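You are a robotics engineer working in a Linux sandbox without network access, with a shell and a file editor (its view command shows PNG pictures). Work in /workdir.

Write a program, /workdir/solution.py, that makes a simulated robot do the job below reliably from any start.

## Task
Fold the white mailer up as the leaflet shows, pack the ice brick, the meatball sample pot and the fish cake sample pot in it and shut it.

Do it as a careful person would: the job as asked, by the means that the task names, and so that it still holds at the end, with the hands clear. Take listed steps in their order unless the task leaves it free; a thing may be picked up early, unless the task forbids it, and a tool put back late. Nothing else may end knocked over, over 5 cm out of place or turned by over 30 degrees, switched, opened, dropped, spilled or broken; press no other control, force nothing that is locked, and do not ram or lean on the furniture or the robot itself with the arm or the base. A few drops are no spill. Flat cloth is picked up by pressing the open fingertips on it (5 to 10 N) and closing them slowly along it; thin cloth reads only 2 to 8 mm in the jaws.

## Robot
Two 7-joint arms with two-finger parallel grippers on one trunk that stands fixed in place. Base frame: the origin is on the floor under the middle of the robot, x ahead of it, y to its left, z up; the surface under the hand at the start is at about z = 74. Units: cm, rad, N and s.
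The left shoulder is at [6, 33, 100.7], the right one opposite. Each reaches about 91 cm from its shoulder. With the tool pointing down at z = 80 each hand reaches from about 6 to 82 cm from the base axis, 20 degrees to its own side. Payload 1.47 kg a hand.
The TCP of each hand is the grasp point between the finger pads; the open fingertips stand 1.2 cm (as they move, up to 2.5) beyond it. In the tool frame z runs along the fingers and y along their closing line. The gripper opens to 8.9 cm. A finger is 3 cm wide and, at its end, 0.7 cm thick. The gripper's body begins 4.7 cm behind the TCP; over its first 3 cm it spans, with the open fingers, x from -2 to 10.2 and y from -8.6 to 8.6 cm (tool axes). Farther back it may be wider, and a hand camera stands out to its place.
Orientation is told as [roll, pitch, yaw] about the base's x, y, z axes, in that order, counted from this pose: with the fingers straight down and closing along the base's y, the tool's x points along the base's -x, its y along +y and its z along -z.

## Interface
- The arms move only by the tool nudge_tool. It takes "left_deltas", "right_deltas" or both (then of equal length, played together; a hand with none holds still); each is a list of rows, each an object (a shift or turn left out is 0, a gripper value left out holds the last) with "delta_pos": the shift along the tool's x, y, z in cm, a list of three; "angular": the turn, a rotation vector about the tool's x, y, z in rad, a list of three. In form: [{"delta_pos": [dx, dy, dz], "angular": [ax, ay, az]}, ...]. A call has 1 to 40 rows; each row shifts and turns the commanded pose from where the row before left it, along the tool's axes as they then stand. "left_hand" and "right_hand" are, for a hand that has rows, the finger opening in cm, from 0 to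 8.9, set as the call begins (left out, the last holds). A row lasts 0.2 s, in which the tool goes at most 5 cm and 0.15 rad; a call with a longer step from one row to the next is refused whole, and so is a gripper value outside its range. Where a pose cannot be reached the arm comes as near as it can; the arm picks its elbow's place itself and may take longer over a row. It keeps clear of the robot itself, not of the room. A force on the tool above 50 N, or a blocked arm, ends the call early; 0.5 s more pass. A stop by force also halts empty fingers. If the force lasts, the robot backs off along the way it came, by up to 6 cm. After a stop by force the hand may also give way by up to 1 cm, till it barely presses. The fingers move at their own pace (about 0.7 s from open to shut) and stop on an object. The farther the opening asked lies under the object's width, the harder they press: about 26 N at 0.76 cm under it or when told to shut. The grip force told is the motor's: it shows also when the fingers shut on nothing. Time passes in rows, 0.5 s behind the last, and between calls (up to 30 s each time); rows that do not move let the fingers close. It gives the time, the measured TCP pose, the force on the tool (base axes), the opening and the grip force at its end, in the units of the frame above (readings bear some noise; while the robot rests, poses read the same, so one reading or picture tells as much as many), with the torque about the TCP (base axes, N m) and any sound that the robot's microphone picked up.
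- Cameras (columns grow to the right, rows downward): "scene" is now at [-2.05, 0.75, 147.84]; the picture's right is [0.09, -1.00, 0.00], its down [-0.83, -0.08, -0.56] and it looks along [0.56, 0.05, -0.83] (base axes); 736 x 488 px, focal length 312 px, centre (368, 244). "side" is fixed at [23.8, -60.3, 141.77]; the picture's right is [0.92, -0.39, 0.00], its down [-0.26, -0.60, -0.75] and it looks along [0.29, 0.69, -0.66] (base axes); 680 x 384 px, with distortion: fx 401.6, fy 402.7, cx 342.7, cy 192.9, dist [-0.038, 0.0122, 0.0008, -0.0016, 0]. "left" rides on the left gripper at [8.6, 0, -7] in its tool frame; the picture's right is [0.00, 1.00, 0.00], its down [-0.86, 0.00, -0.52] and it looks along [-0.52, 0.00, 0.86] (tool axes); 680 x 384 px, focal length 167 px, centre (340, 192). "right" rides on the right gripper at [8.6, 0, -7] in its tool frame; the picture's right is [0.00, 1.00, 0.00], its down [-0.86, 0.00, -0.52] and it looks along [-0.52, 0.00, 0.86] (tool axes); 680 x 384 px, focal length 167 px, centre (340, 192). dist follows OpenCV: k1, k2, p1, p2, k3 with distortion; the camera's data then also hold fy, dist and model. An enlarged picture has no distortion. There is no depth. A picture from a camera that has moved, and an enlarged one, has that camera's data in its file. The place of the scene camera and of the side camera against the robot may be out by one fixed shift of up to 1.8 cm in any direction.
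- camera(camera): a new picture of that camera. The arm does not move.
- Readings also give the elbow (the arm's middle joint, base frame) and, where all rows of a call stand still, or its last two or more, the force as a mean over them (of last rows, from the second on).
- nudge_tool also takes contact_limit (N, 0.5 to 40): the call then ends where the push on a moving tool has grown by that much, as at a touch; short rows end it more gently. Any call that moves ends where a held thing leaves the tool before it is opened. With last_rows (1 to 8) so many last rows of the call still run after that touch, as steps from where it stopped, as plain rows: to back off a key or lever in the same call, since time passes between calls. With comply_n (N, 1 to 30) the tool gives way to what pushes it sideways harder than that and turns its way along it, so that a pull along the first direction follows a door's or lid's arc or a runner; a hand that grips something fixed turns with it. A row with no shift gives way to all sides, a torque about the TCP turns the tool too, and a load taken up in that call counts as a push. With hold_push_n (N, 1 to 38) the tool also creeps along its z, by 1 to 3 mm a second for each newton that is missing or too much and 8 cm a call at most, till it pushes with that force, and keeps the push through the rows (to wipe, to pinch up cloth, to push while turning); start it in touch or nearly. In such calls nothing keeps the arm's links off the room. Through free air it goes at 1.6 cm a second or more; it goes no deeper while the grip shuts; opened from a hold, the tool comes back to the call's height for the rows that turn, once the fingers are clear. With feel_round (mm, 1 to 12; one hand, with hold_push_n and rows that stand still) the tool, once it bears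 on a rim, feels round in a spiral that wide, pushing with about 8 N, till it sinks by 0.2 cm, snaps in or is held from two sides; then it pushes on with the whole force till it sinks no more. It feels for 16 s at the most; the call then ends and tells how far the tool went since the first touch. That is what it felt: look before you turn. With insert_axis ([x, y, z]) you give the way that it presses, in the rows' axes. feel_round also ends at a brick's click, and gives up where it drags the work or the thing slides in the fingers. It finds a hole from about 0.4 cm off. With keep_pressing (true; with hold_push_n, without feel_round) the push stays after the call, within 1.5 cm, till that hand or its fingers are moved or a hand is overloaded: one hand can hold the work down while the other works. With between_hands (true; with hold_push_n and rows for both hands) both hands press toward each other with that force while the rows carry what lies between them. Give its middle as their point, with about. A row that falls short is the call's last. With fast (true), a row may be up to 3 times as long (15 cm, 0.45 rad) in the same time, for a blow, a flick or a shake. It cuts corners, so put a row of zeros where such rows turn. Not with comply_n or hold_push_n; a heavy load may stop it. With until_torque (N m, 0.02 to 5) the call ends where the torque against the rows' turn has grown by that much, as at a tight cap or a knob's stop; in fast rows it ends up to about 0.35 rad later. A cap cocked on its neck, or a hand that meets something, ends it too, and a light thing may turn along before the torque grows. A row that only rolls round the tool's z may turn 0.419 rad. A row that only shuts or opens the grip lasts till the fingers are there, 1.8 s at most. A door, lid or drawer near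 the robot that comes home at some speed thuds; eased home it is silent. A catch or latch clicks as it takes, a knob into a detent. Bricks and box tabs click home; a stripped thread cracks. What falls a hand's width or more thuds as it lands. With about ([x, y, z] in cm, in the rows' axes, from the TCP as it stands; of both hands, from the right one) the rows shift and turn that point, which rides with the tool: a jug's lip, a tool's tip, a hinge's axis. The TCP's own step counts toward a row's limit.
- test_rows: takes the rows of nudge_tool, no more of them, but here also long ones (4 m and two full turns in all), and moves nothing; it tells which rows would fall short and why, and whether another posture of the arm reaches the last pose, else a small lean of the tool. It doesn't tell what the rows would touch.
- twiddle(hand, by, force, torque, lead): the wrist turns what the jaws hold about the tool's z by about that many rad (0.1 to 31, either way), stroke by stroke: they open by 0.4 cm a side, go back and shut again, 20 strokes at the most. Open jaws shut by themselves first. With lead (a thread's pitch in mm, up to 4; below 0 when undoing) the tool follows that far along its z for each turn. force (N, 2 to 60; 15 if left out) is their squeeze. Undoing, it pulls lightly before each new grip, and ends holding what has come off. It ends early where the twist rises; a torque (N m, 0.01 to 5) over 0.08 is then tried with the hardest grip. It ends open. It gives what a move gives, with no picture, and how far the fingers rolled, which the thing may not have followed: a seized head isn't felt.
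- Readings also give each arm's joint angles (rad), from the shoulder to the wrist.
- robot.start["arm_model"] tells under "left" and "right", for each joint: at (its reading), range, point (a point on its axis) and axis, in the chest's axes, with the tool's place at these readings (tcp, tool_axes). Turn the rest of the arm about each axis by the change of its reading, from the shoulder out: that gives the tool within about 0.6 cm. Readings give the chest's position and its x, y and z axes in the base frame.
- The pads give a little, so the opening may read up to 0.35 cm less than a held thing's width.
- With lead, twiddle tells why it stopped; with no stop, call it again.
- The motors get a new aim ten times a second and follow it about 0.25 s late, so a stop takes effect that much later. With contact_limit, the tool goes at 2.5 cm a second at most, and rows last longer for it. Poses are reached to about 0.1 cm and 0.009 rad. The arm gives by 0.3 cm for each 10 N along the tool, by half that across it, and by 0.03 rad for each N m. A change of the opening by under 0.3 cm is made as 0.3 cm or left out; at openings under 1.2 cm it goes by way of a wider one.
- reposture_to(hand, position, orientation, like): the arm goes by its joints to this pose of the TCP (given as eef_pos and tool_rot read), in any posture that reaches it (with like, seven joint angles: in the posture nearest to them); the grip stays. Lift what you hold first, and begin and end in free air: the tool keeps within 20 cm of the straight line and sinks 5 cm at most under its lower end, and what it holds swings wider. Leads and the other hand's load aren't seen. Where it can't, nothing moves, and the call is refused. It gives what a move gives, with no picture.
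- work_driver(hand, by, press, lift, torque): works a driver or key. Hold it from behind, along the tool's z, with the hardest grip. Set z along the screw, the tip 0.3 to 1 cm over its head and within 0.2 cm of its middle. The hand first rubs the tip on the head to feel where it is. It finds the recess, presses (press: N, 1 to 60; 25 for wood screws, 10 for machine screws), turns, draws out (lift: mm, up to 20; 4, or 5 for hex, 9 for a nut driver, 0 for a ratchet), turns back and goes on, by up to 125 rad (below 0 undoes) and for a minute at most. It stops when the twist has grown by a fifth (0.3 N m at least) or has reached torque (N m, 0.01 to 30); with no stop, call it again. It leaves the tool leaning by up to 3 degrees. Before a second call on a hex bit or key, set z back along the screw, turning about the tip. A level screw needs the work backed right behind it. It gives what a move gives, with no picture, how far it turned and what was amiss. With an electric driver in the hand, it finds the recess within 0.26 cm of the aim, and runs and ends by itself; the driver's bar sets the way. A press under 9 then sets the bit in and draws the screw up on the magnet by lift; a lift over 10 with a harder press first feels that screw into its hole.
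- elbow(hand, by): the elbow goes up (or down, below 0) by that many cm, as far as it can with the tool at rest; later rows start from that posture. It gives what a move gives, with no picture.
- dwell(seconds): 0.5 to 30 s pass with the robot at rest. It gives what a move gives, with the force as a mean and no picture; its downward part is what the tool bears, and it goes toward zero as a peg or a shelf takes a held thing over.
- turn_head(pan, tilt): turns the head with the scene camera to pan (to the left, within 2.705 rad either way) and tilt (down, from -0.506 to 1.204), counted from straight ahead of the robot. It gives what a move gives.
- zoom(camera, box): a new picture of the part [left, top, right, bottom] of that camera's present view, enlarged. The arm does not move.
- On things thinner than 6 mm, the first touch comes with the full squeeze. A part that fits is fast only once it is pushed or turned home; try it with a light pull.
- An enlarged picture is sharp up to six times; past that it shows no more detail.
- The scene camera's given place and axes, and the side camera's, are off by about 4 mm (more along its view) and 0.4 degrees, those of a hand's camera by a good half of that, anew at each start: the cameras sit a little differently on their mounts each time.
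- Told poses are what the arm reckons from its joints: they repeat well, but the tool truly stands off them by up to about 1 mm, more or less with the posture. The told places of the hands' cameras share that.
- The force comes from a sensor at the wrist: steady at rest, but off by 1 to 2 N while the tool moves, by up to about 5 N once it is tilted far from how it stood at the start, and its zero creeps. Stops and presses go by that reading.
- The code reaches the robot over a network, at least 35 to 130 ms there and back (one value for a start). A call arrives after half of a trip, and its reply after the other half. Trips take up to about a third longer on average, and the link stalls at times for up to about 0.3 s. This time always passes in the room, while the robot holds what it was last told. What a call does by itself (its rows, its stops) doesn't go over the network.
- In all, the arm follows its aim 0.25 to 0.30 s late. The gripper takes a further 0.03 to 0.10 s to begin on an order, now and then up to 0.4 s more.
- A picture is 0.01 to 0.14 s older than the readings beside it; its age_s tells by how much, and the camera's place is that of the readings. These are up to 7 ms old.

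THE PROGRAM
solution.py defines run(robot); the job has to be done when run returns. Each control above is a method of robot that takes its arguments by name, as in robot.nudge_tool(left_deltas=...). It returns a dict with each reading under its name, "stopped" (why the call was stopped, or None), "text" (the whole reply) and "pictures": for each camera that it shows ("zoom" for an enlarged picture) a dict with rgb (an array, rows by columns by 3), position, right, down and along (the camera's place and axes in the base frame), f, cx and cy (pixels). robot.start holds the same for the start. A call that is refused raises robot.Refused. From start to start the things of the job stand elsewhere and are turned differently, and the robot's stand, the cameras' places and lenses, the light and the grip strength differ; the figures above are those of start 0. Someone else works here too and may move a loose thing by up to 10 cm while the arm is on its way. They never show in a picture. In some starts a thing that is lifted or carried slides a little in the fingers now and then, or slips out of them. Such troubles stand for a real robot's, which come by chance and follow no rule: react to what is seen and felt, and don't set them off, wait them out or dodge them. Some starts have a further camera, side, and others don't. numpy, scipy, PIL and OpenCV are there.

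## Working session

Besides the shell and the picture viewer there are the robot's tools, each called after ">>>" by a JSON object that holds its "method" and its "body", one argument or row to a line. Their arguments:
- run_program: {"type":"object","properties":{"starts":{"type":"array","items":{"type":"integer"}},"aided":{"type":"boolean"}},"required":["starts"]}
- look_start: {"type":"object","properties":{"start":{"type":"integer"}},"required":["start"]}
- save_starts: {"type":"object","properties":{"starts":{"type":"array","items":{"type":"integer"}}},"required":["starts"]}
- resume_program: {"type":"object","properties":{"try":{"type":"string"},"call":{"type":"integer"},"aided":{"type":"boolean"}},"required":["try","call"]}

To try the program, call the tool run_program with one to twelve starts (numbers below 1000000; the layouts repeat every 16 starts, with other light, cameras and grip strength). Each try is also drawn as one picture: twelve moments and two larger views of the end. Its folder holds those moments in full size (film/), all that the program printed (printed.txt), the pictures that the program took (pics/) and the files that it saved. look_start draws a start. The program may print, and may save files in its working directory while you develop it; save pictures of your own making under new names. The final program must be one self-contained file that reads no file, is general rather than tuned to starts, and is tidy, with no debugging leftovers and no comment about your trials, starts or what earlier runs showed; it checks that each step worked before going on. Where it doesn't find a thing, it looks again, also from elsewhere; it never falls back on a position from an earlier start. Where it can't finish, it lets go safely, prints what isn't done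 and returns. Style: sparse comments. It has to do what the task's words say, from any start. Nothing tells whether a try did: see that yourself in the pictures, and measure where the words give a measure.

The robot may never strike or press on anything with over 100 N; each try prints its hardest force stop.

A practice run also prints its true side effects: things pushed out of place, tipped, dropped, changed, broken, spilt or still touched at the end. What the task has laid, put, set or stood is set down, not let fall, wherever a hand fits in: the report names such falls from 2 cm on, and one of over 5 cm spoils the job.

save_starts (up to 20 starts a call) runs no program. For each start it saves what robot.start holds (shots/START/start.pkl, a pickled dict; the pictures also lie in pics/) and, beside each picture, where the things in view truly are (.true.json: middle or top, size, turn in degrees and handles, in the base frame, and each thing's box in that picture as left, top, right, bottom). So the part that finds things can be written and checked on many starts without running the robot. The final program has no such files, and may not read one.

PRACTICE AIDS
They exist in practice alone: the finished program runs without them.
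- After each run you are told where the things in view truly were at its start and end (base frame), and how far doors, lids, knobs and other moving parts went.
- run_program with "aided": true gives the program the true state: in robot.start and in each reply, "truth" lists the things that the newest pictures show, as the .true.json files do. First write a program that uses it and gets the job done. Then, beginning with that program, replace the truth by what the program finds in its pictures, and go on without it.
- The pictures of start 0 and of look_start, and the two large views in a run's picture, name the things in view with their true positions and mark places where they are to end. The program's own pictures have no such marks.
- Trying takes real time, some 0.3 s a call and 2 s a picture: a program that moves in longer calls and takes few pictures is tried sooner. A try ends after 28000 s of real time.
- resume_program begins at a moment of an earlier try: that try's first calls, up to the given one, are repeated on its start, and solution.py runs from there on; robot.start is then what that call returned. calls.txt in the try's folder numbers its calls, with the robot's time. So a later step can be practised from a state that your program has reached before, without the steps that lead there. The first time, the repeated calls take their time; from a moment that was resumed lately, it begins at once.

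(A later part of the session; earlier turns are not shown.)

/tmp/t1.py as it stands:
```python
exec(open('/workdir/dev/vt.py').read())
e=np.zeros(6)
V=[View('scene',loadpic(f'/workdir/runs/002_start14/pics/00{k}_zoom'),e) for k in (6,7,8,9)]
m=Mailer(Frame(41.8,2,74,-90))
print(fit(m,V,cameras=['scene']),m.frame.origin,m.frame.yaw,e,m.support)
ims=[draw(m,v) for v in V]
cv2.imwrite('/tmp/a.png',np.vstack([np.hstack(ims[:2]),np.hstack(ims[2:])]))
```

```bash
cd /workdir && cat src/c_fold.py src/d_pack.py
```

```text
def bear_down(hand, newtons):
    """Presses straight down from the hand's pose of first touch."""
    # The arm gives outward under load, so the push is aimed toward the shoulder.
    way = -UP - 0.47 * unit((hand.rest[:3] - hand.shoulder) * [1, 1, 0])
    hand.go(hand.rest, shifted(hand.rest, way * newtons / STIFFNESS), step=0.6, settle=2)
    for _ in range(5):
        load = hand.load
        if abs(load[2] - newtons) < 3 and np.hypot(*load[:2]) < 2.5:
            return
        hand.by(way * np.clip((newtons - load[2]) / 17, -0.8, 0.8) + load * [1, 1, 0] / STIFFNESS, step=0.6, settle=2)
    if load[2] < newtons / 2:
        raise Trouble('the mailer was not felt under the fingers')


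def hold_down(hand, point, camera, lean=(0, 0, 0), newtons=28):
    """Presses the shut fingertips on the card at `point`."""
    hand.rest = hand.pose(point + UP * (0.1 + 0.5 * sin(np.linalg.norm(lean))), camera, lean)
    hand.go(shifted(hand.rest, UP), step=2, settle=2)
    hand.tare()
    bear_down(hand, newtons)


def let_go(hand):
    hand.go(hand.rest, shifted(hand.rest, UP * 1.5), step=0.7)


def stand_by(hand, box):
    """Beside the mailer, with the hand camera on it."""
    hand.go(hand.pose(box(hand.side * 21, -4, 18), -box.v), settle=1)


def pinch_front(hand, box):
    """Takes the front wall between the fingers, which stands it upright, and bears down on it."""
    s = hand.side
    hand.rest = hand.pose(box(s * 5.5, -5.15, 1.2), box.u * s)
    hand.go(hand.pose(box(s * 14, -8, 16), box.u * s), shifted(hand.rest, UP * 8 - box.v), width=5)
    hand.go(shifted(hand.rest, -box.v * 0.6), step=2.5)
    hand.go(hand.rest, width=2.5, step=0.3)
    hand.grip(0)
    hand.tare()
    bear_down(hand, 15)


def release_front(hand, box):
    hand.go(hand.rest, step=0.5)
    hand.grip(4.5)
    hand.by(-box.v * 0.5, UP * 8)
    stand_by(hand, box)


def tilted(pose, pivot, vector):
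    rot = turn(vector)
    return as_pose(pivot + rot @ (pose[:3] - pivot), rot @ axes(pose), (0, 0, TIP), pose[3])


def sweep(pose, start, end):
    return [pose(a) for a in np.linspace(start, end, int(abs(end - start) / 10) + 2)]


def between(a, b, part):
    return Frame(*(a.origin + (b.origin - a.origin) * part), a.yaw + wrap(b.yaw - a.yaw) * part)


def slide_path(box, goal):
    """The blank is first slid to its place and then turned there."""
    def frame(middle, yaw):
        return Frame(*(middle - turn([0, 0, yaw]) @ [0, 3, 0]), yaw)

    return [frame(middle, box.yaw) for middle in np.linspace(box(0, 3), goal(0, 3), 8)] \
        + [frame(goal(0, 3), box.yaw + angle) for angle in np.linspace(0, wrap(goal.yaw - box.yaw), 12)]


def drag_blank(arms, box, goal):
    """Slides the flat blank under a fingertip of each hand. Leaning fingers slide without chatter."""
    # The blank lags behind the fingers, so they turn farther than it has to.
    swing = np.clip(1.25 * wrap(goal.yaw - box.yaw), -100, 100)
    path = slide_path(box, Frame(*goal.origin[:2], box.origin[2], box.yaw + swing))

    def pose(hand, frame, height=0.):
        out = np.array([0, hand.side, 0])
        return hand.pose(frame(0, 3, CARD + 0.3 + height) + turn([0, 0, frame.yaw - box.yaw - swing / 2]) @ out * 10, AHEAD, out * 47)

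    arms.move({hand: [pose(hand, box, 12), pose(hand, box, 1.2)] for hand in arms.hands}, width=0, settle=2)
    sunk = {}
    for hand in arms.hands:
        hand.tare()
        hand.by(-UP, step=0.4)
        if hand.press(-UP, 7, 2):
            sunk[hand] = hand.goal - pose(hand, box)
    if len(sunk) == 2:
        arms.move({hand: [pose(hand, frame) + sunk[hand] for frame in path] for hand in arms.hands}, step=1.2, contact_limit=25)
    sh(arms, 'dragged')
    arms.move({hand: [shifted(hand.goal, UP * 12)] for hand in arms.hands})


SPREAD = 5.0


def get_under(hand, hinge, out, length, top, side):
    """Gets a fingertip under a flat flap whose free edge lies `length` from `hinge` along `out`.
    One finger lifts the edge by friction, then the other slides in below it."""
    lifter = (-1.5, side * (SPREAD / 2 + 0.4), reach(SPREAD))
    roll = -side * 20

    def pose(radius, height, skew, lean, roll):
        face = turn([0, 0, side * skew]) @ out
        point = hinge + out * np.sqrt(radius ** 2 - height ** 2) + UP * height + np.cross(out, UP) * lifter[1]
        return hand.pose(point, face, face * lean, lifter, roll)

    hand.go(pose(length + 1.5, 4, -4, 0, 0), width=SPREAD)
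    hand.go(pose(length + 0.8, 0.6, -4, 0, 0), step=2, settle=2)
    hand.tare()
    hand.by(UP * -0.6, step=0.3)
    if not hand.press(-UP, 4, 1):
        raise Trouble('the table was not felt')
    hand.by(UP * (hand.measured()[2] + 0.07 - hand.goal[2]), -out * 0.5, step=0.3, settle=2)
    hand.press(-out, 4.5, 1.5)
    offset = hand.goal - pose(length, 0, -4, 0, 0)
    sh(hand.arms, 'edge %s %s' % (offset[:3], hand.measured()[:3] - hand.goal[:3]))
    steps = [(0, 0.1, -5, 0, 0), (0.02, 0.25, -6, 0, roll / 4), (0.05, 0.5, -8, 0, roll / 2), (0.08, 0.75, -10, 0, roll * 0.75),
             (0.1, 1, -10, 0, roll), (0.05, 1, 6, 0, roll), (0.05, 1, 6, 30, roll)]
    hand.go(*[pose(length - less, part * top, *rest) + offset for less, part, *rest in steps], step=0.7)
    sh(hand.arms, 'walk')


def pusher(hand, hinge, out, width, side):
    """Poses that put the corner of one fingertip on the outside of a flap standing at an angle."""
    face = turn([0, 0, side * 6]) @ out
    finger = -side * (width / 2 + 0.4)

    def pose(angle, radius=4.6):
        point = hinge + UP * CARD / 2 + (out * cos(angle) + UP * sin(angle)) * radius \
            + (out * sin(angle) - UP * cos(angle)) * CARD / 2 + np.cross(out, UP) * finger
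        lean = min(35, 170 - angle, 20 * point[2] - 20 * hinge[2] - 10)
        return hand.pose(point, face, face * lean, (-1.5, finger, reach(width)))
    return pose


def raise_back_wall(arms, box):
    """Lifts the lid by its far edge, which folds the back wall up."""
    m = np.sign(box.v[1])
    hand, holder = arms.on(m), arms.on(-m)
    v, away = box.v, box.u * m
    arms.move({hand: [hand.pose(box(0, 27, 12), v)], holder: [holder.pose(box(0, -6, 12), away, -v * 50)]}, width=0)
    hold_down(holder, box(0, -3, CARD), away, -v * 50)
    get_under(hand, box(0, 5.15), v, 19.85, 4, -m)
    arc = pusher(hand, box(0, 5.15), v, SPREAD, -m)
    hand.go(arc(11, 18.3), arc(30, 18.3), arc(45, 18.1), arc(60, 17.5), arc(75, 12), arc(82, 7), *sweep(arc, 88, 132), step=0.9)
    sh(arms, '132')
    hand.go(*sweep(arc, 132, 50), step=1.5)
    let_go(holder)


def overfold_back_wall(arms, box, overfold):
    """Card springs back by two fifths, so the wall is folded far past upright and held there."""
    m = np.sign(box.v[1])
    hand, holder = arms.on(m), arms.on(-m)
    arc = pusher(hand, box(0, 5.15), box.v, SPREAD, -m)
    hold_down(holder, box(0, -8, CARD), box.u * m, -box.v * 50)
    hand.go(*sweep(arc, 55, overfold), step=0.9)
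    arms.dwell(10)
    sh(arms, 'dwelt')
    hand.go(*sweep(arc, overfold, 60), step=1.2)
    let_go(holder)
    sh(arms, 'free')


def fold_front_wall(arms, box, back, overfold):
    """Tips the mailer back by its lid to get a finger under the front wall, and overfolds that."""
    m = np.sign(box.v[1])
    hand, holder = arms.on(-m), arms.on(m)
    v, away = box.v, box.u * m

    def top(angle, radius=17.3):
        return holder.pose(box(0, 5.15 + radius * cos(angle), radius * sin(angle)), away, v * (90 - angle))

    def arc(angle):
        radius = np.interp(angle, (22, 60, 120), (3.4, 3.9, 4.3))
        point = box(-3.5 * m, -5.15 - radius * cos(angle) - sin(angle) * CARD / 2, radius * sin(angle) + (1 - cos(angle)) * CARD / 2)
        return hand.pose(point, away, -v * np.interp(angle, (60, 120), (47, 42)), (0, -m * 0.4, TIP))

    arms.move({holder: [shifted(holder.goal, v * 6 + UP * 4), holder.pose(box(0, 16, 27), away)],
               hand: [shifted(hand.goal, -v * 8 + UP * 4), shifted(arc(22), -v * 6 + UP * 3)]})
    holder.go(top(back, 25), top(back), width=7, step=2.5)
    holder.grip(0)
    holder.go(*[top(a) for a in np.linspace(back, 59, 5)], step=1.2)
    sh(arms, 'tip')
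    hand.go(shifted(arc(22), -v * 4), arc(22), step=2)
    sh(arms, 'under')
    holder.grip(6)
    holder.go(top(65, 23), holder.pose(box(5.5 * m, -1, 24), away), step=3)
    holder.go(holder.pose(box(5.5 * m, -0.3, 8), away), width=0)
    holder.go(holder.pose(box(5.5 * m, 0.6, 2), away), step=2)
    hold_down(holder, box(5.5 * m, 0.8, CARD), away)
    sh(arms, 'hold')
    hand.go(*sweep(arc, 22, overfold), step=0.9)
    sh(arms, 'over')
    arms.dwell(8)
    sh(arms, 'dwelt')
    hand.go(*sweep(arc, overfold, 60), step=1.2)
    let_go(holder)
    arms.move({holder: [holder.pose(box(5.5 * m, -1, 10), away), holder.pose(box(5.5 * m, -1, 26), away)],
               hand: [shifted(hand.goal, -v * 8 + UP * 6)]})
    sh(arms, 'free')
    holder.home()


def carry_by_front(hand, box, goal):
    """Slides the mailer to `goal` by its front wall."""
    def grasp(frame, lift=0):
        return hand.pose(frame(0, -5.65, 2 + lift), -frame.u * hand.side, -frame.v * 14)

    hand.go(grasp(box, 8), width=5)
    hand.go(grasp(box), step=2)
    hand.grip(0)
    hand.go(*[grasp(between(box, goal, k)) for k in np.linspace(0, 1, 10)], step=1.5)
    hand.grip(4)
    hand.by(UP * 8)
    hand.home()


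def fold_ear(hand, box, t, wall, overfold):
    """Pushes an ear round its upright crease, low down, with the wrist out to the side."""
    out, back = box.u * hand.side, box.v * t
    root = box(hand.side * 9, t * (5.15 + 1.1 * cos(wall)), 1.2)

    def pose(angle, off=0.):
        along = out * cos(angle) - back * sin(angle)
        normal = out * sin(angle) + back * cos(angle)
        corner = np.interp(angle, (85, 95), (-1.5, 1.5))
        point = root + along * np.interp(angle, (85, 95, 110, 130), (3.7, 2.3, 2.4, 2.9)) + normal * (CARD / 2 + off) - back * corner
        return hand.pose(point + out * 0.26 - UP * 0.3, -box.v, out * 50)

    hand.go(shifted(pose(0, 2.2), out * 7 + UP * 8), width=0)
    hand.go(shifted(pose(0, 2.2), out * 4 + UP * 2), pose(0, 2.2), step=3)
    hand.go(*sweep(pose, 0, 85), *sweep(pose, 95, overfold), step=0.9)
    sh(hand.arms, 'ear')
    hand.arms.dwell(8)
    hand.go(*sweep(pose, overfold, 95), shifted(pose(95), out * 3), shifted(pose(95), out * 8 + UP * 2), step=1.2)
    sh(hand.arms, 'rel')


def erect_back(hand, box):
    """Pushes the top of the lid forward, which stands the back wall up."""
    s = hand.side

    def pose(angle, radius=18.):
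        return hand.pose(box(s * 5, 5.75 + radius * cos(angle), radius * sin(angle)), box.u * s, box.u * s * 30)

    hand.go(hand.pose(box(s * 20, 6, 25), box.u * s, box.u * s * 30), pose(64, 25), width=0)
    hand.go(*sweep(pose, 64, 93), pose(84), pose(84, 24), step=2)
    hand.go(hand.pose(box(s * 22, 0, 24), -box.v))
    stand_by(hand, box)
    sh(hand.arms, 'erect')


def raiser(hand, box):
    """Poses of the hand whose inner finger lifts a side flap from below."""
    s = hand.side

    def pose(angle, width=0):
        point = box(s * (9.33 + 9.5 * cos(angle) + sin(angle) * CARD / 2), ROLL_AT, 9.5 * sin(angle))
        lean = np.interp(angle, (45, 90), (50, 0))
        return hand.pose(point, -box.v, box.u * s * lean, (0, s * (width / 2 + 0.4), reach(width)))
    return pose


ROLL_AT = -0.8


def raise_side(hand, holder, box, far):
    """The holder tilts the mailer about its other side, so that a finger gets under this side's flap."""
    s = hand.side
    out, raising = box.u * s, raiser(hand, box)
    hand.go(shifted(raising(7), out * 5 + UP * 6), width=0)
    holder.go(holder.rest, tilted(holder.rest, box(-s * far, 0), -box.v * s * np.degrees(3 / (20.4 + far))), step=0.7)
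    sh(hand.arms, 'tilt')
    hand.go(shifted(raising(7), out * 3), raising(7), step=1.5)
    holder.go(holder.rest, step=0.5, settle=2)
    bear_down(holder, 15)
    sh(hand.arms, 'down')
    hand.go(*sweep(raising, 7, 90), *sweep(raising, 90, 35), step=1.3)
    hand.by(out * 4, out * 2 + UP * 12)
    stand_by(hand, box)
    sh(hand.arms, 'raised')


def roll_side(hand, box):
    """Rolls a raised side flap over the ears and presses its tab into the slot. Tells whether it clicked."""
    s = hand.side
    out, raising = box.u * s, raiser(hand, box)

    def rolling(angle, width):
        pivot, radius = (9.33, 4.2) if angle <= 90 else (8.65, np.interp(angle, (90, 110, 140, 160), (3.5, 3.5, 4.2, 4.55)))
        u = pivot - radius * sin(angle) + cos(angle) * CARD / 2 + np.interp(angle, (70, 110), (0.4, 0))
        w = 5.45 + radius * cos(angle) + sin(angle) * CARD / 2
        return hand.pose(box(s * (u + width / 2), ROLL_AT, w), -box.v, at=(0, 0, reach(width)))

    hand.go(shifted(raising(28), out * 5 + UP * 8), shifted(raising(28), out * 4), width=0)
    hand.go(*sweep(raising, 28, 55), step=1.3)
    hand.grip(5)
    hand.go(*[raising(a, 5) for a in (70, 80, 88)], step=0.8, settle=1)
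    hand.go(rolling(0, 5), step=0.8)
    sh(hand.arms, f'r0 {bw()}')
    hand.go(*[rolling(a, 5) for a in range(15, 126, 14)], step=0.8)
    sh(hand.arms, f'r113 {bw()}')
    for angle, width in ((128, 4.8), (140, 4.2), (152, 3.4), (164, 2.5), (174, 1.7)):
        hand.go(rolling(angle, width + 0.5), step=0.7)
        hand.go(rolling(angle, width), width=width, step=0.7, settle=1)
        sh(hand.arms, f'r{angle} {hand.width}', ('BW', 'RIW', 'RWT', 'LIW', 'LWT'))
    hand.go(hand.pose(box(s * 8.85, ROLL_AT, 0.8), -box.v), step=0.5)
    hand.grip(0)
    sh(hand.arms, f'pinch {hand.width}')
    hand.grip(3)
    hand.by(UP * 7)
    hand.go(hand.pose(box(s * 8.9, ROLL_AT, 6.6), -box.v), width=0, step=0.4, settle=2)
    hand.tare()
    hand.by(UP * -0.8, step=0.4)
    hand.press(-UP, 10, 1)
    sh(hand.arms, 'press')
    hand.by(UP * 3)
    stand_by(hand, box)
    sh(hand.arms, 'free')


# Where each thing is lowered and where it is then slid to (u, v), the hand's lean, and its grip ahead of the middle.
BERTHS = {BRICK: ((-3.2, 0.4), (-4.1, 0.4), 0, 1.5),
          MEATBALL: ((2.6, 1.5), (1.9, 2.4), 22, 0),
          FISH_CAKE: ((4.1, -2.1), (4.2, -1.5), 0, 0)}


def grasp_pose(hand, thing, centre, camera, lean):
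    """The pose that holds `thing` by the upper half of its sides when it stands at `centre`."""
    point = centre + unit(camera) * BERTHS[thing][3] + UP * (1.0 + 1.2 * sin(lean))
    return hand.pose(point, camera, unit(camera) * lean, (0, 0, reach(thing.width)))


def gripper_points(pose, width):
    span = 5.1 + 0.4 * width
    fingers = [(x, s * (width / 2 + 0.7), z) for x in (-1.5, 0, 1.5) for s in (1, -1) for z in np.arange(reach(width), -2, -0.7)]
    body = [(x, y, z) for x in (-2, 0, 2) for y in np.linspace(-span, span, 13) for z in (-4.7, -7.7)]
    behind = [(x, y, z) for x, z in ((-5.8, -8.2), (-5.8, -11.8), (6, -4.7), (10.2, -4.7)) for y in (-3, 0, 3)]
    return tcp(pose) + np.array(fingers + body + behind) @ axes(pose).T


def set_down(hand, thing, pose):
    """Lowers the held thing till it stands, and only then opens the fingers."""
    if hand.go(shifted(pose, UP * 0.4), step=0.6, settle=2, carrying=True, contact_limit=5):
        hand.tare()
        hand.by(UP * -0.3, step=0.3, carrying=True)
        hand.press(-UP, 2.5, 1)
    hand.grip(thing.width + 0.7)
    hand.by(UP * 3, step=1.5)
```

```bash
cd /workdir && cat src/e_shut.py src/f_job.py
```

```text
LID_HINGE = (5.15, 5.44)
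LID = 9.96


def level_pose(hand, box, point, roll=0):
    """The hand lies level and points in from its own side, the camera up or rolled toward the front."""
    out = box.u * hand.side
    return hand.pose(point, -out * cos(roll) - box.v * sin(roll), out * 90)


def pinch_level(hand, box, point, roll):
    out = box.u * hand.side
    hand.rest = level_pose(hand, box, point, roll)
    hand.go(shifted(hand.rest, out * 14 + UP * 6), shifted(hand.rest, out * 9), width=5)
    hand.go(hand.rest, step=2)
    hand.grip(0)
    hand.go(shifted(hand.rest, UP * -0.4), step=0.4)
    sh(hand.arms, f'pinched {hand.width}')


def release_level(hand, box):
    hand.go(hand.rest, step=0.4)
    hand.grip(2.5)
    hand.by(box.u * hand.side * 10, step=2.5)


def fold_tuck(hand, box, overfold):
    out = box.u * hand.side

    def pose(angle, off=0.):
        along = UP * cos(angle) - box.v * sin(angle)
        normal = box.v * cos(angle) + UP * sin(angle)
        corner = np.interp(angle, (85, 95), (1.5, -1.5))
        point = box(hand.side * 2, 5.15, 5.44 + LID) + along * np.interp(angle, (85, 95), (3.9, 3.1)) + normal * (CARD / 2 + off)
        return hand.pose(point, -box.v, out * 15, (corner, 0, TIP))

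    hand.go(shifted(pose(0, 2), out * 14 + UP * 5), shifted(pose(0, 2), UP * 4), width=0)
    hand.go(pose(0, 2), step=2)
    hand.go(*sweep(pose, 0, 85), *sweep(pose, 95, overfold), step=0.9)
    sh(hand.arms, 'tuck')
    hand.arms.dwell(8)
    hand.go(*sweep(pose, overfold, 95), shifted(pose(95), UP * 5), step=1.2)
    hand.by(out * 18)
    sh(hand.arms, 'rel')


def fold_wing(hand, box, overfold):
    out = box.u * hand.side

    def pose(angle, off=0.):
        along = out * cos(angle) - box.v * sin(angle)
        normal = out * sin(angle) + box.v * cos(angle)
        corner = np.interp(angle, (85, 95), (0.4, -0.4))
        point = box(hand.side * 8.17, 5.15, 11.3) + along * 3.4 + normal * (CARD / 2 + off) + box.v * corner
        return level_pose(hand, box, point)

    hand.go(shifted(pose(0, 2), out * 12 + UP * 6), shifted(pose(0, 2), out * 5), width=0)
    hand.go(pose(0, 2), step=2)
    hand.go(*sweep(pose, 0, overfold), step=0.9)
    sh(hand.arms, 'wing')
    hand.arms.dwell(8)
    sh(hand.arms, 'dwelt')
    hand.go(*sweep(pose, overfold, 90), shifted(pose(90), out * 9), step=1.2)
    sh(hand.arms, 'rel')


def pinch_tuck(hand, box):
    pinch_level(hand, box, box(hand.side * 5.2, 5.15 - 2.7 * sin(80), 5.44 + LID + 2.7 * cos(80)), 80)


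def release_tuck(hand, box):
    hand.go(hand.rest, step=0.4)
    hand.grip(1.4)
    hand.by((UP * cos(80) - box.v * sin(80)) * 5.5, box.u * hand.side * 10, step=1.5)
    sh(hand.arms, 'flaps')


def hold_side(hand, box):
    out = box.u * hand.side
    hand.go(hand.pose(box(hand.side * 17, -3.3, 11), -box.v, out * 55), width=0)
    hold_down(hand, box(hand.side * 8.62, -3.3, 5.4), -box.v, out * 55, 15)
    sh(hand.arms, 'hold')


def shut_lid(hand, box, start):
    """One finger brings the lid down while the other tips the tuck flap in behind the front wall."""
    def on_lid(lid, radius, off=CARD / 2):
        return box(0, *LID_HINGE) + (UP * cos(lid) - box.v * sin(lid)) * radius + (box.v * cos(lid) + UP * sin(lid)) * off

    def on_tuck(lid, tuck):
        a = lid + tuck
        return on_lid(lid, LID, 0) + (UP * cos(a) - box.v * sin(a)) * 2.2 + (box.v * cos(a) + UP * sin(a)) * CARD / 2

    def pose(lid, width, lean=0., off=CARD / 2):
        rear = width / 2 + np.interp(lid - lean, (85, 95), (0, 0.4))
        return hand.pose(on_lid(lid, 6, off), box.u * hand.side, -box.v * lean, (0, -hand.side * rear, reach(width)))

    def straddle(lid, tuck):
        line = on_tuck(lid, tuck) - on_lid(lid, 6)
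        return np.linalg.norm(line), -np.degrees(np.arcsin(unit(line)[2]))

    def lowering(lid, off=CARD / 2):
        return pose(lid, 8.9, -10 * lid / 45, off)

    hand.go(shifted(lowering(start, 1.5), box.u * hand.side * 12 + UP * 9), shifted(lowering(start, 1.5), UP * 7), width=8.9)
    hand.go(lowering(start, 1.5), step=2)
    hand.go(*sweep(lowering, start, 45), step=0.8)
    sh(hand.arms, 'lid 45')
    for tuck in (60, 80, 95, 107):
        width, lean = straddle(45, tuck)
        hand.go(pose(45, width, lean), width=width, step=0.5, settle=2)
        sh(hand.arms, f'tuck {tuck} {width:.1f} {lean:.0f}')
    for lid in (54, 63, 70, 77):
        hand.go(pose(lid, *straddle(lid, 107)), step=0.6, settle=1)
        sh(hand.arms, f'lid {lid}')
    for width in (5.5, 7):
        hand.go(pose(77, width, 10), width=width, step=0.6)
    sh(hand.arms, 'opened')
    for lid in (82, 87, 90, 93, 95):
        hand.go(pose(lid, 7, 0), step=0.5, settle=1)
        sh(hand.arms, f'lid {lid}')
    hand.by(UP * 8)
    sh(hand.arms, 'released')


class Job:
    def __init__(self, robot):
        self.arms = Arms(robot)
        self.eyes = Eyes(self.arms)
        self.mailer = Mailer(Frame(52, 0, self.arms.table, 0))
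        self.places = {}

    @property
    def box(self):
        return self.mailer.frame

    @property
    def angles(self):
        return self.mailer.angles

    def look(self, creases=None, *hands):
        self.eyes.track(self.mailer, creases or {}, ['scene'] + [hand.name for hand in hands])

    def all_views(self):
        return [self.eyes.whole(camera) for camera in ('scene', 'left', 'right')]

    def go_home(self):
        for hand in self.arms.hands:
            hand.home()

    def survey(self):
        self.go_home()
        views = self.all_views()
        self.eyes.seek(self.mailer, views[0], 28, np.arange(0, 360, 5))
        fit(self.mailer, views[:1], cameras=['scene'], reaches=(1, 0.6, 0.4))
        near = [self.eyes.round(self.mailer, view.camera, 4) for view in views]
        if fit(self.mailer, near, cameras=self.eyes.errors, reaches=(2.5, 2.5, 1.5, 1, 0.5, 0.3)) < 0.4:
            raise Trouble('the blank is not to be seen')
        self.top = table_top(self.mailer, views)
        middle = self.top[np.abs(self.top[:, 1]) < 45]
        self.edge = np.percentile([middle[middle[:, 1] == y, 0].min() for y in np.unique(middle[:, 1])], 30) - 1
        self.flat_goal = Frame(np.clip(44, self.edge + 12, self.edge + 17), 0, self.arms.table, 0 if cos(self.box.yaw) > 0 else 180)
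        self.work_goal = Frame(np.clip(46, self.edge + 12, self.edge + 22), 0, self.arms.table, 90)
        for thing in THINGS:
            self.find(thing, views)
        print('edge', self.edge)

    def find(self, thing, views):
        """Looks for a thing on the table: in these views, then with the hands at other places."""
        middle = np.array([self.edge + 24, 0, self.arms.table])
        for x, y in ((-20, 20), (-5, 25), (-12, 45), (None, None)):
            self.places[thing] = self.eyes.spot(thing, views, self.arms.table, middle, (25, 55))
            if self.places[thing] or x is None:
                break
            self.arms.move({hand: [hand.pose(middle + [x, y * hand.side, 28], AHEAD)] for hand in self.arms.hands}, settle=2)
            views = self.all_views()
        if not self.places[thing]:
            raise Trouble(f'the {thing.name} is not to be seen')

    def is_clear(self, points, room):
        """Whether a thing may wait at these points: out of the way of the blank and the hands, and in reach."""
        clear = np.linalg.norm(np.abs(points[:, :2]) - self.arms.left.shoulder[:2], axis=1) < 60
        for goal in (self.flat_goal, self.work_goal):
            clear &= (np.abs(points[:, 0] - goal.origin[0]) > 10 + room) | (np.abs(points[:, 1]) > 36 + room)
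        for frame in slide_path(self.box, self.flat_goal):
            for *_, outline in PANELS.values():
                clear &= ~within(outline, frame.local(points)[:, :2], room)
        return clear

    def free_spot(self, thing):
        centre = self.places[thing][0]
        spots = self.top[self.is_clear(self.top, 7) & (self.top[:, 1] * centre[1] > 0)]
        crowd = np.array([len(near) for near in spatial.cKDTree(self.top).query_ball_point(spots, 5)])
        cost = np.linalg.norm(spots - centre, axis=1) + 5 * (crowd.max() - crowd)
        for other, (place, _) in self.places.items():
            cost += 500 * (np.linalg.norm(spots - place, axis=1) < 11) * (other is not thing)
        return np.r_[spots[cost.argmin(), :2], self.arms.table]

    def best_grasp(self, hand, thing, wanted_lean):
        """The facing, lean and opening that keep the gripper farthest from the mailer and the other things."""
        centre, axis = self.places[thing]
        obstacles = np.vstack([self.mailer.surface()] + [solid(other) @ turn([0, 0, heading(way)]).T + place
                                                         for other, (place, way) in self.places.items() if other is not thing])
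        obstacles = spatial.cKDTree(obstacles[obstacles[:, 2] > self.arms.table + 0.6])
        ways = (axis, -axis) if thing is BRICK else [turn([0, 0, angle]) @ AHEAD for angle in range(-120, 121, 15)]

        def merit(grasp):
            way, lean, width = grasp
            pose = grasp_pose(hand, thing, centre, way, lean)
            room = obstacles.query(np.vstack([gripper_points(shifted(pose, UP * up), width) for up in (0, 3, 6)]))[0].min()
            return min(room, 0.9) + min(room, 3) / 5 + 0.1 * way[0] + 0.2 * width + 0.3 * (lean == wanted_lean)

        return max(((way, lean, thing.width + gap) for way in ways for lean in (0, 22) for gap in (1.3, 2.6)), key=merit)

    def pick_up(self, thing, wanted_lean):
        """Takes a thing where it is seen from close by. Returns the hand and its lean."""
        for _ in range(6):
            centre = self.places[thing][0]
            hand = self.arms.on(centre[1])
            camera, lean, width = self.best_grasp(hand, thing, wanted_lean)
            above = shifted(grasp_pose(hand, thing, centre, camera, lean), UP * 9)
            hand.go(above, width=width, settle=2)
            seen = self.eyes.spot(thing, [self.eyes.whole(hand.name)], self.arms.table, centre, 15)
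            if seen:
                self.places[thing] = seen
            if seen and np.linalg.norm(seen[0] - centre) < 1.5:
                grasp = grasp_pose(hand, thing, seen[0], seen[1] * np.sign(seen[1] @ camera) if thing is BRICK else camera, lean)
                hand.go(shifted(grasp, UP * 5), step=2.5)
                if hand.go(grasp, step=0.5, contact_limit=6):
                    hand.grip(thing.width - 0.8, 5)
                    if abs(hand.width - thing.width) < 0.5:
                        return hand, lean
                    hand.grip(width)
                hand.go(above)
            elif not seen:
                hand.go(shifted(above, UP * 15))
                self.find(thing, self.all_views())
        raise Trouble(f'the {thing.name} could not be taken')

    def clearing(self, *points):
        """The height at which a thing is carried between these points: low, but over what stands there."""
        line = np.linspace(*points, 30)[:, :2]
        standing = np.vstack([self.mailer.surface()] + [place + UP * 2.2 for place, _ in self.places.values()])
        near = spatial.cKDTree(line).query(standing[:, :2])[0] < 7
        return min(standing[near, 2].max(initial=0) - self.arms.table + 1, 6.6)

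    def carry(self, thing, lean, deliver):
        """Takes a thing and has it delivered; if it slips out on the way, finds it and takes it again."""
        for _ in range(5):
            hand, held_at = self.pick_up(thing, lean or 0)
            try:
                if lean in (None, held_at):
                    return deliver(hand, thing, held_at)
                self.park(hand, thing, held_at)
            except Slipped:
                hand.by(UP * 8)
                self.places[thing] = np.r_[hand.goal[:2], self.arms.table], self.places[thing][1]
                self.look({}, hand)
        raise Trouble(f'the {thing.name} keeps slipping')

    def park(self, hand, thing, lean):
        spot = self.free_spot(thing)
        print('park', thing.name, spot)
        pose, height = grasp_pose(hand, thing, spot, AHEAD, lean), self.clearing(self.places[thing][0], spot)
        hand.go(shifted(hand.goal, UP * height), shifted(pose, UP * height), shifted(pose, UP * 1.5), step=3, carrying=True)
        set_down(hand, thing, pose)
        self.places[thing] = spot, AHEAD
        hand.by(UP * 7)

    def make_room(self):
        for thing in THINGS:
            if not self.is_clear(self.places[thing][0][None], 5)[0]:
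                self.carry(thing, None, self.park)
        self.go_home()

    def place_blank(self):
        goal = self.flat_goal
        for _ in range(7):
            self.look()
            if np.linalg.norm(self.box.origin - goal.origin) < 2 and abs(wrap(self.box.yaw - goal.yaw)) < 6:
                return self.eyes.calibrate(self.mailer)
            drag_blank(self.arms, self.box, goal)
            self.go_home()
        raise Trouble('the blank could not be slid into place')

    def stand_back_wall(self):
        overfold = 149
        for _ in range(5):
            if self.angles['back'] < 40:
                raise_back_wall(self.arms, self.box)
            else:
                overfold_back_wall(self.arms, self.box, overfold)
                overfold += 0.1
            self.look({'back': (0, 105), 'lid': (0, 0), 'tuck': (0, 0)})
            if self.angles['back'] > 84:
                return
            if overfold > 149:
                overfold = min(overfold + (86.5 - self.angles['back']) * 1.9, 165)
        raise Trouble('the back wall does not stand')

    def stand_front_wall(self):
        overfold = 136
        for _ in range(3):
            fold_front_wall(self.arms, self.box, self.angles['back'], overfold)
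            self.go_home()
            self.look({'back': (60, 105), 'front': (0, 100)})
            if self.angles['front'] > 62:
                return
            overfold += 5
        raise Trouble('the front wall does not stand')

    def turn_to_work(self):
        goal = self.work_goal
        for _ in range(3):
            carry_by_front(self.arms.on(-self.box.v[1]), self.box, goal)
            self.mailer.frame = goal
            for hand in self.arms.hands:
                stand_by(hand, goal)
            self.look({'back': (60, 105), 'front': (50, 100)}, *self.arms.hands)
            if np.linalg.norm(self.box.origin - goal.origin) < 3 and abs(wrap(self.box.yaw - goal.yaw)) < 8:
                return
        raise Trouble('the mailer could not be turned')

    def hold_front(self, holder, hand):
        pinch_front(holder, self.box)
        self.angles['front'] = 90
        self.look({'back': (60, 105)}, hand)

    def overfold(self, creases, fold, aim, wanted, hand):
        """Folds each crease to `aim`, and farther as long as it springs back to less than `wanted`."""
        aims = dict.fromkeys(creases, aim)
        for _ in range(3):
            for crease, angle in aims.items():
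                fold(crease, angle)
            stand_by(hand, self.box)
            self.look(dict.fromkeys(creases, (-15, 110)), hand)
            aims = {crease: min(angle + np.clip(wanted + 4 - self.angles[crease], 0, 8) * 1.6, aim + 14)
                    for crease, angle in aims.items() if self.angles[crease] < wanted}
            if not aims:
                return
        if min(self.angles[crease] for crease in aims) < wanted - 10:
            raise Trouble('a flap does not stay folded')

    def fold_ears(self):
        left, right = self.arms.hands
        for hand, holder in ((left, right), (right, left)):
            def fold(crease, angle):
                wall = crease[0].split()[0]
                fold_ear(hand, self.box, 1 if wall == 'back' else -1, self.angles[wall], angle)

            self.hold_front(holder, hand)
            self.overfold([('back ear', hand.side), ('front ear', hand.side)], fold, 156, 85, hand)
            if holder is right:
                release_front(holder, self.box)
                self.look({'back': (60, 105), 'front': (60, 100)}, left, right)

    def fold_sides(self):
        left, right = self.arms.hands
        for hand, holder, far in ((right, left, 20.4), (left, right, 9.47)):
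            s = hand.side
            if hand is left:
                self.hold_front(holder, hand)
            raise_side(hand, holder, self.box, far)
            if hand is right:
                erect_back(hand, self.box)
            self.look({('outer', s): (0, 70), 'back': (60, 105)}, hand)
            roll_side(hand, self.box)
            self.angles.update({('outer', s): 90, ('top', s): 88, ('inner', s): 92, ('back ear', s): 90, ('front ear', s): 90})
            release_front(holder, self.box)
            self.look({'back': (80, 95), 'front': (80, 95), ('outer', s): (30, 90)}, left, right)

    def stow(self, hand, thing, lean):
        box, (lowered, final) = self.box, BERTHS[thing][:2]
        start, gate = self.places[thing][0], box(hand.side * 18, -2)

        def over(place, height):
            return grasp_pose(hand, thing, box(*place, CARD + height), -box.v, lean)

        height = self.clearing(start, gate)
        path = [shifted(hand.goal, UP * height)]
        if abs(box.local(start)[0]) > 18 or abs(box.local(start)[1]) > 6:
            path += [over((hand.side * 18, -2), height), over((hand.side * 15, -2), 6.3)]
        hand.go(*path, over((lowered[0], -1.5), 6.3), over(lowered, 4), step=3, settle=2, carrying=True)
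        seen = self.eyes.spot(thing, [self.eyes.whole(hand.name)], box(0, 0, CARD + 4)[2], box(*lowered), 5)
        print('in hand', seen and (box.local(seen[0])[:2] - lowered, heading(seen[1])))
        hand.go(over(lowered, 0.5), step=1.5, carrying=True)
        set_down(hand, thing, over(final, 0))
        hand.go(over((final[0], -1.5), 9), settle=2)
        seen = self.eyes.spot(thing, [self.eyes.whole(hand.name)], box(0, 0, CARD)[2], box(*final), 5)
        print('in box', seen and (box.local(seen[0])[:2] - final, heading(seen[1])))
        self.places[thing] = box(*final), AHEAD
        stand_by(hand, box)
        self.look({}, *self.arms.hands)

    def pack(self, thing):
        self.carry(thing, BERTHS[thing][2], self.stow)

    def fold_lid_flaps(self):
        left, right = self.arms.hands
        pinch_level(right, self.box, self.box(-6.2, 5.15, 11.5), 0)
        self.look({'lid': (0, 0)}, left)
        self.overfold(['tuck'], lambda _, angle: fold_tuck(left, self.box, angle), 130, 70, left)
        self.overfold([('wing', 1)], lambda _, angle: fold_wing(left, self.box, angle), 148, 87, left)
        pinch_tuck(left, self.box)
        release_level(right, self.box)
        self.overfold([('wing', -1)], lambda _, angle: fold_wing(right, self.box, angle), 148, 87, right)
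        hold_side(right, self.box)
        release_tuck(left, self.box)
        stand_by(left, self.box)

    def shut(self):
        left, right = self.arms.hands
        self.look({'lid': (0, 0), 'tuck': (60, 90)}, left)
        shut_lid(left, self.box, self.angles['lid'])
        let_go(right)
        right.by(-self.box.u * 5 + UP * 5)
        for hand in self.arms.hands:
            stand_by(hand, self.box)
        self.look({'lid': (0, 95)}, left, right)
        self.go_home()

    def steps(self):
        yield 'survey', self.survey
        yield 'room', self.make_room
        yield 'place', self.place_blank
        yield 'back', self.stand_back_wall
        yield 'front', self.stand_front_wall
        yield 'turn', self.turn_to_work
        yield 'ears', self.fold_ears
        yield 'sides', self.fold_sides
        for thing in THINGS:
            yield thing.name, lambda: self.pack(thing)
        yield 'flaps', self.fold_lid_flaps
        yield 'shut', self.shut
```

```bash
cd /workdir && cat src/z_dev.py; cat dev/mk.sh dev/q.sh dev/lk.py; cat dev/t1.py; ls dev; ls
```

```text
import builtins,pickle,traceback
np.set_printoptions(precision=2,suppress=True,linewidth=200)
_log=open('log.txt','w')
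def print(*a,**k):
    builtins.print(*a,file=_log,**k);_log.flush()
T={}
_note=Arms.note
CALLS=[BASE-1]
STATES={}
MODEL={};LASTQ={}
def sing(name,q):
    m=MODEL[name];R=np.eye(3);t=np.zeros(3);P=[];W=[]
    for a,p,w,qq in zip(m['at'],m['point'],m['axis'],q):
        p=R@np.array(p)+t;w=R@np.array(w);P.append(p);W.append(w)
        r=Rotation.from_rotvec(w*(qq-a)).as_matrix();R=r@R;t=r@(t-p)+p
    x=R@np.array(m['tcp'])+t
    return np.linalg.svd(np.array([np.r_[np.cross(w,x-p),w*20] for p,w in zip(P,W)]))[1][-1]
def _n(self,r):
    CALLS[0]+=1
    for t in r.get('truth',None) or []:
        if isinstance(t,dict): T[t['name'].replace('white mailer ','')]=dict(t,call=CALLS[0])
    ex=[l for l in r.get('text','').split('\n') if 'heard' in l]
    if ex: print(CALLS[0],'NOTE',ex)
    for n in ('left','right'):
        q=r.get(n+'_joint angles')
        if q is not None and MODEL:
            q=np.array(q);sv=sing(n,q);lim=np.array(MODEL[n]['range']);mg=np.min(np.r_[q-lim[:,0],lim[:,1]-q])
            if (sv<3.5 or mg<.08) and np.abs(q-LASTQ.get(n,0)).max()>.05: print(CALLS[0],'SING',n,'%.1f'%sv,q);LASTQ[n]=q
    if r.get('stopped'): print(CALLS[0],'STOP',r['stopped'][:100])
    return _note(self,r)
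Arms.note=_n
NAMES={'front':'front wall','back':'back wall','lid':'lid','tuck':'tuck flap'}
for _s,_w in ((1,'right'),(-1,'left')):
    for _k,_v in {'front ear':'front ear','back ear':'back ear','wing':'lid wing','outer':'outer wall','top':'wall top','inner':'inner wall'}.items(): NAMES[_k,_s]=f'{_w} {_v}'
def short(k): return ''.join(w[0] for w in k.split()).upper() if k!='lid' else 'lid'
def sh(A,tag='',only=None):
    if not VERBOSE: return
    m=T.get('white mailer',{})
    print(CALLS[0],tag,'L',A.left.read('contact_force').round(1),'R',A.right.read('contact_force').round(1),m.get('centre'),m.get('yaw'),m.get('tilt'),' '.join('%s=%.0f'%(short(k),v['now']) for k,v in sorted(T.items()) if 'now' in v and abs(v['now'])>2 and v['call']==CALLS[0] and (only is None or short(k) in only)))
def bw(): return ''
DATA=[]
_close,_whole,_track,_spot=Eyes.close,Eyes.whole,Eyes.track,Eyes.spot
def _rec(f):
    def g(self,camera,*a):
        v=f(self,camera,*a);v.key=(CALLS[0],camera);return v
    return g
Eyes.close=_rec(_close);Eyes.whole=_rec(_whole)
def _t(self,m,creases,cameras):
    c0=CALLS[0];before=(m.frame.origin.copy(),m.frame.yaw,dict(m.angles));err=None
    try: _track(self,m,creases,cameras)
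    except Trouble as e: err=e
    t=T.get('white mailer')
    DATA.append(dict(calls=(c0,CALLS[0]),before=before,creases=creases,cameras=cameras,errors=copy.deepcopy(self.errors),truth=copy.deepcopy(T)))
    sup=np.sum(list(m.support.values()),0)
    s=f'{CALLS[0]} look {m.frame.origin[:2]} {m.frame.yaw:.1f} q={sup[0]/max(sup[1],1):.2f}'
    if t:
        d=m.frame.origin[:2]-t['centre'][:2];s+=f' err {d} {wrap(m.frame.yaw-t["yaw"]):.1f}'
    for k in creases:
        u=T.get(NAMES[k]);s+=f' {short(NAMES[k])}={m.angles[k]:.0f}'+(f'({u["now"]:.0f}{"" if u["call"]>c0 else "?"})' if u else '')+'[%d/%d]'%m.support[k]
    print(s,err or '')
    if t and CHEAT:
        if np.linalg.norm(d)>.35 or err: m.frame=Frame(*t['centre'][:2],m.frame.origin[2],t['yaw']);print('CHEAT pose')
        for k in creases:
            u=T.get(NAMES[k])
            if u and u['call']>c0 and abs(u['now']-m.angles[k])>6: m.angles[k]=u['now'];print('CHEAT',k)
    elif err: raise err
Eyes.track=_t
def _s(self,thing,views,level,*a):
    r=_spot(self,thing,views,level,*a);t=T.get(thing.name)
    print(CALLS[0],'spot',thing.name[:4],r and (r[0][:2],round(heading(r[1]))),t and r and ('err',r[0][:2]-t['centre'][:2],t['yaw']))
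    return r
Eyes.spot=_s
_cal=Eyes.calibrate
def _c(self,m):
    _cal(self,m);t=T.get('white mailer');print('calibrated',self.errors,m.frame.origin,m.frame.yaw,t and (t['centre'],t['yaw']))
Eyes.calibrate=_c
def keep(J,stage):
    A=J.arms
    STATES[CALLS[0]]=pickle.dumps((stage,[(h.goal,h.rest,h.zero) for h in A.hands],T,A.table,J.eyes.errors,
        {k:(dict(vars(v[0]),rgb=None,grey=None,slopes={},error=None),v[1],v[2]) for k,v in J.eyes.mounts.items()},
        (J.box.origin,J.box.yaw,J.angles),{t.name:p for t,p in J.places.items()},
        {k:((v.origin,v.yaw) if isinstance(v,Frame) else v.astype(np.float16) if k=='top' else v) for k,v in vars(J).items() if k not in('arms','eyes','mailer','places')}))
def restore(J):
    A=J.arms
    stage,hs,t,A.table,errors,mounts,(o,y,an),pl,extra=pickle.loads(STATE);T.update(t)
    for h,(g,r,z) in zip(A.hands,hs): h.goal=g;h.rest=r;h.zero=z
    J.eyes.errors=errors
    for k,(d,a,b) in mounts.items():
        v=View.__new__(View);vars(v).update(d);v.error=errors[k];J.eyes.mounts[k]=v,a,b
    J.mailer=Mailer(Frame(*o,y),an);J.places={t:pl[t.name] for t in THINGS if t.name in pl}
    for k,v in extra.items(): setattr(J,k,Frame(*v[0],v[1]) if k.endswith('goal') else v.astype(float) if k=='top' else v)
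    return stage
def run(robot):
    J=Job(robot);stage=restore(J) if STATE else None
    MODEL.update(robot.start.get('arm_model',{}))
    J.arms.note(robot.start)
    try:
        if 'main' in globals(): main(J)
        else:
            for name,step in J.steps():
                if stage not in (None,name): continue
                stage=None;keep(J,name);print('==',name,CALLS[0],J.arms.last['t'])
                if name==STOP: break
                step()
    except Trouble as e: print('TROUBLE',e);sh(J.arms)
    except Exception: print(traceback.format_exc())
    keep(J,'end');pickle.dump(STATES,open('state.pkl','wb'));pickle.dump(DATA,open('looks.pkl','wb'))
#!/bin/bash
# mk.sh main [try call]
cd /workdir
( cat src/[a-y]_*.py; python3 - "$2" "$3" <<'P'
import sys,glob,pickle
st=None;n=int(sys.argv[2] or 0)
if sys.argv[1]:
    f=glob.glob(f'/workdir/runs/{sys.argv[1]}*/state.pkl')
    if f: st=pickle.load(open(f[0],'rb')).get(n)
    if st is None: print('no state',file=sys.stderr)
print(f'\nBASE={n}\nSTATE={st!r}')
P
cat src/z_dev.py dev/$1.py ) > solution.py; python3 -m py_compile solution.py; rm -f /tmp/a.png
#!/bin/bash
/workdir/dev/lg.sh ${1:-60} | sed -e 's/ [LR][BF]E=-1\b//g' -e 's/, 74\.[12]\]/]/' -e "s/  */ /g" -e "s/ [LR][IO]W=[12]\b//g" -e "s/ [LR]WT=[12]\b//g"; [ -n "$2" ] && python3 /workdir/dev/mont.py last 'pics/*zoom.png' $2 ${3:-0.65} 2>/dev/null
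true
"""offline looks"""
exec(open('/workdir/dev/vt.py').read())
exec(open('/workdir/src/b_zeyes.py').read())
NAMES={'front':'front wall','back':'back wall','lid':'lid','tuck':'tuck flap'}
for _s,_w in ((1,'right'),(-1,'left')):
    for _k,_v in {'front ear':'front ear','back ear':'back ear','wing':'lid wing','outer':'outer wall','top':'wall top','inner':'inner wall'}.items(): NAMES[_k,_s]=f'{_w} {_v}'
def looks(run):
    d=glob.glob(f'/workdir/runs/{run}*')[0]
    calls=[int(l.split()[0]) for l in open(d+'/calls.txt') if l.split()[-1] in('zoom','camera')]
    pics=sorted(glob.glob(d+'/pics/*.png'),key=lambda f:int(f.split('/')[-1].split('_')[0]))
    pics=[p for p in pics if not p.split('/')[-1].startswith('000')]
    pm=dict(zip(calls[::-1],pics[::-1]))
    out=[]
    for L in pickle.load(open(d+'/looks.pkl','rb')):
        t=L['truth'];m=t.get('white mailer')
        if not m: continue
        L['views']=[View(c,loadpic(pm[L['calls'][0]+1+i][:-4]),L['errors'][c]) for i,c in enumerate(L['cameras'])]
        o,y,an=L['before'];L['prior']=lambda o=o,y=y,an=an:Mailer(Frame(*o,y),an)
        L['true']=Mailer(Frame(*m['centre'][:2],o[2],m['yaw']),{k:(t[NAMES[k]]['now'] if k in NAMES and NAMES[k] in t else 0) for k in PANELS})
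        out.append(L)
    return out
def sheet(ims,cols=3,h=400,f='/tmp/a.png'):
    ims=[cv2.resize(i,None,fx=min(h/i.shape[0],1.3*h/i.shape[1]),fy=min(h/i.shape[0],1.3*h/i.shape[1]),interpolation=cv2.INTER_AREA) for i in ims]
    W=int(1.3*h)+1;S=np.zeros((h*((len(ims)+cols-1)//cols)+1,W*cols,3),np.uint8)
    for k,i in enumerate(ims): S[k//cols*h:k//cols*h+i.shape[0],k%cols*W:k%cols*W+i.shape[1]]=i
    cv2.imwrite(f,S)
def calib(run,Ls,z=None):
    d=glob.glob(f'/workdir/runs/{run}*')[0]
    calls=[int(l.split()[0]) for l in open(d+'/calls.txt') if l.split()[-1] in('zoom','camera')]
    pics=sorted(glob.glob(d+'/pics/*.png'),key=lambda f:int(f.split('/')[-1].split('_')[0]))
    pm=dict(zip(calls[::-1],pics[::-1]))
    k=next(i for i in range(len(Ls)-1) if Ls[i+1]['creases'])
    cs=[c for c in calls if c>Ls[k]['calls'][1]][:7]
    err={c:np.zeros(6) for c in('scene','left','right')};err['scene'][:]=Ls[k]['errors']['scene']
    vs=[View(n,loadpic(pm[c][:-4]),err[n]) for c,n in zip(cs,['left']*3+['right']*3+['scene'])]
    m=Ls[k]['prior']();m.frame.origin[2]=z or m.frame.origin[2];fit(m,vs[-1:])
    q=fit(m,vs,cameras=err,reaches=(1,.6,.4,.3,.2))
    print('calib',q,m.frame.origin,m.frame.yaw,Ls[k]['true'].frame.origin,err)
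    return m,vs,err
def evaluate(Ls,f=None):
    for i,L in enumerate(Ls):
        m=L['prior']();t=L['true'];views=L['views'];creases=L['creases']
        if np.linalg.norm(m.frame.origin-t.frame.origin)>3 or abs(wrap(m.frame.yaw-t.frame.yaw))>9: continue
        t0=time.time();q=f(m,views,creases)
        print(i,L['calls'][1],'q=%.2f'%q,(m.frame.origin-t.frame.origin)[:2],'%.1f'%wrap(m.frame.yaw-t.frame.yaw),*['%s=%.0f(%.0f)%s'%(k,m.angles[k],t.angles[k],m.support[k]) for k in creases],'%.1fs'%(time.time()-t0))
def track0(mailer,views,creases):
    fit(mailer, views, reaches=(1.2, 0.6))
    for name, (low, high) in creases.items():
        scan(mailer, views, name, np.arange(low, high + 1, 1.5 if name == 'back' else 3))
    return fit(mailer, views, list(creases), reaches=(0.8, 0.5, 0.3, 0.2))
VERBOSE=True;CHEAT=True;STOP=None
def main(J):
    arms=J.arms;J.look()
    def tf():
        t=T['white mailer'];return Frame(*t['centre'][:2],74,t['yaw'])
    for k,(N,lim,R,step) in enumerate(((7,20,10,1.2),(10,25,10,1.2),(7,None,10,1.2),(7,None,10,0.6))):
        box=tf();goal=Frame(41,0,74,0) if box.yaw<-40 else Frame(39,-3,74,-65)
        def dp(hand,frame,height):
            out = turn([0, 0, frame.yaw - box.yaw - wrap(goal.yaw - box.yaw) / 2]) @ [0, hand.side, 0]
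            y=np.array([0,hand.side,0.])
            return hand.pose(frame(0,3,CARD+height+.3)+out*R,AHEAD,y*47)
        arms.move({hand: [dp(hand, box, 12),dp(hand, box, 1.2)] for hand in arms.hands}, width=0,settle=2)
        sunk = {}
        for hand in arms.hands:
            hand.tare()
            hand.by(UP * -1, step=0.4)
            hand.press(-UP, N, 2.5)
            sunk[hand] = hand.goal - dp(hand, box, 0)
        print(N,lim,np.array([s[2] for s in sunk.values()]),box.yaw);P=slide_path(box,goal)
        for i in range(0,20,4):
            r=arms.move({hand: [dp(hand,f,0)+sunk[hand] for f in P[i:i+4]] for hand in arms.hands}, step=step, **({'contact_limit':lim} if lim else {}))
            print(r,P[i+3].origin[:2],'%.0f'%P[i+3].yaw,arms.left.load.round(1),arms.right.load.round(1),tf().origin[:2],tf().yaw)
        arms.move({hand:[shifted(hand.goal,UP*10)] for hand in arms.hands})
dry.py
e1.py
e10.py
e2.py
e3.py
e4.py
e5.py
e6.py
e7.py
e8.py
e9.py
f1.py
f2.py
f3.py
f4.py
full.py
g0.py
g1.py
geo.py
grect.py
h1.py
ik.py
lay.py
lg.sh
lib0.py
lk.py
mk.sh
mont.py
q.sh
qq.sh
rect.py
t1.py
top.py
vt.py
z_dev_old.py
__pycache__
dev
pics
runs
shots
solution.py
src
start0
```

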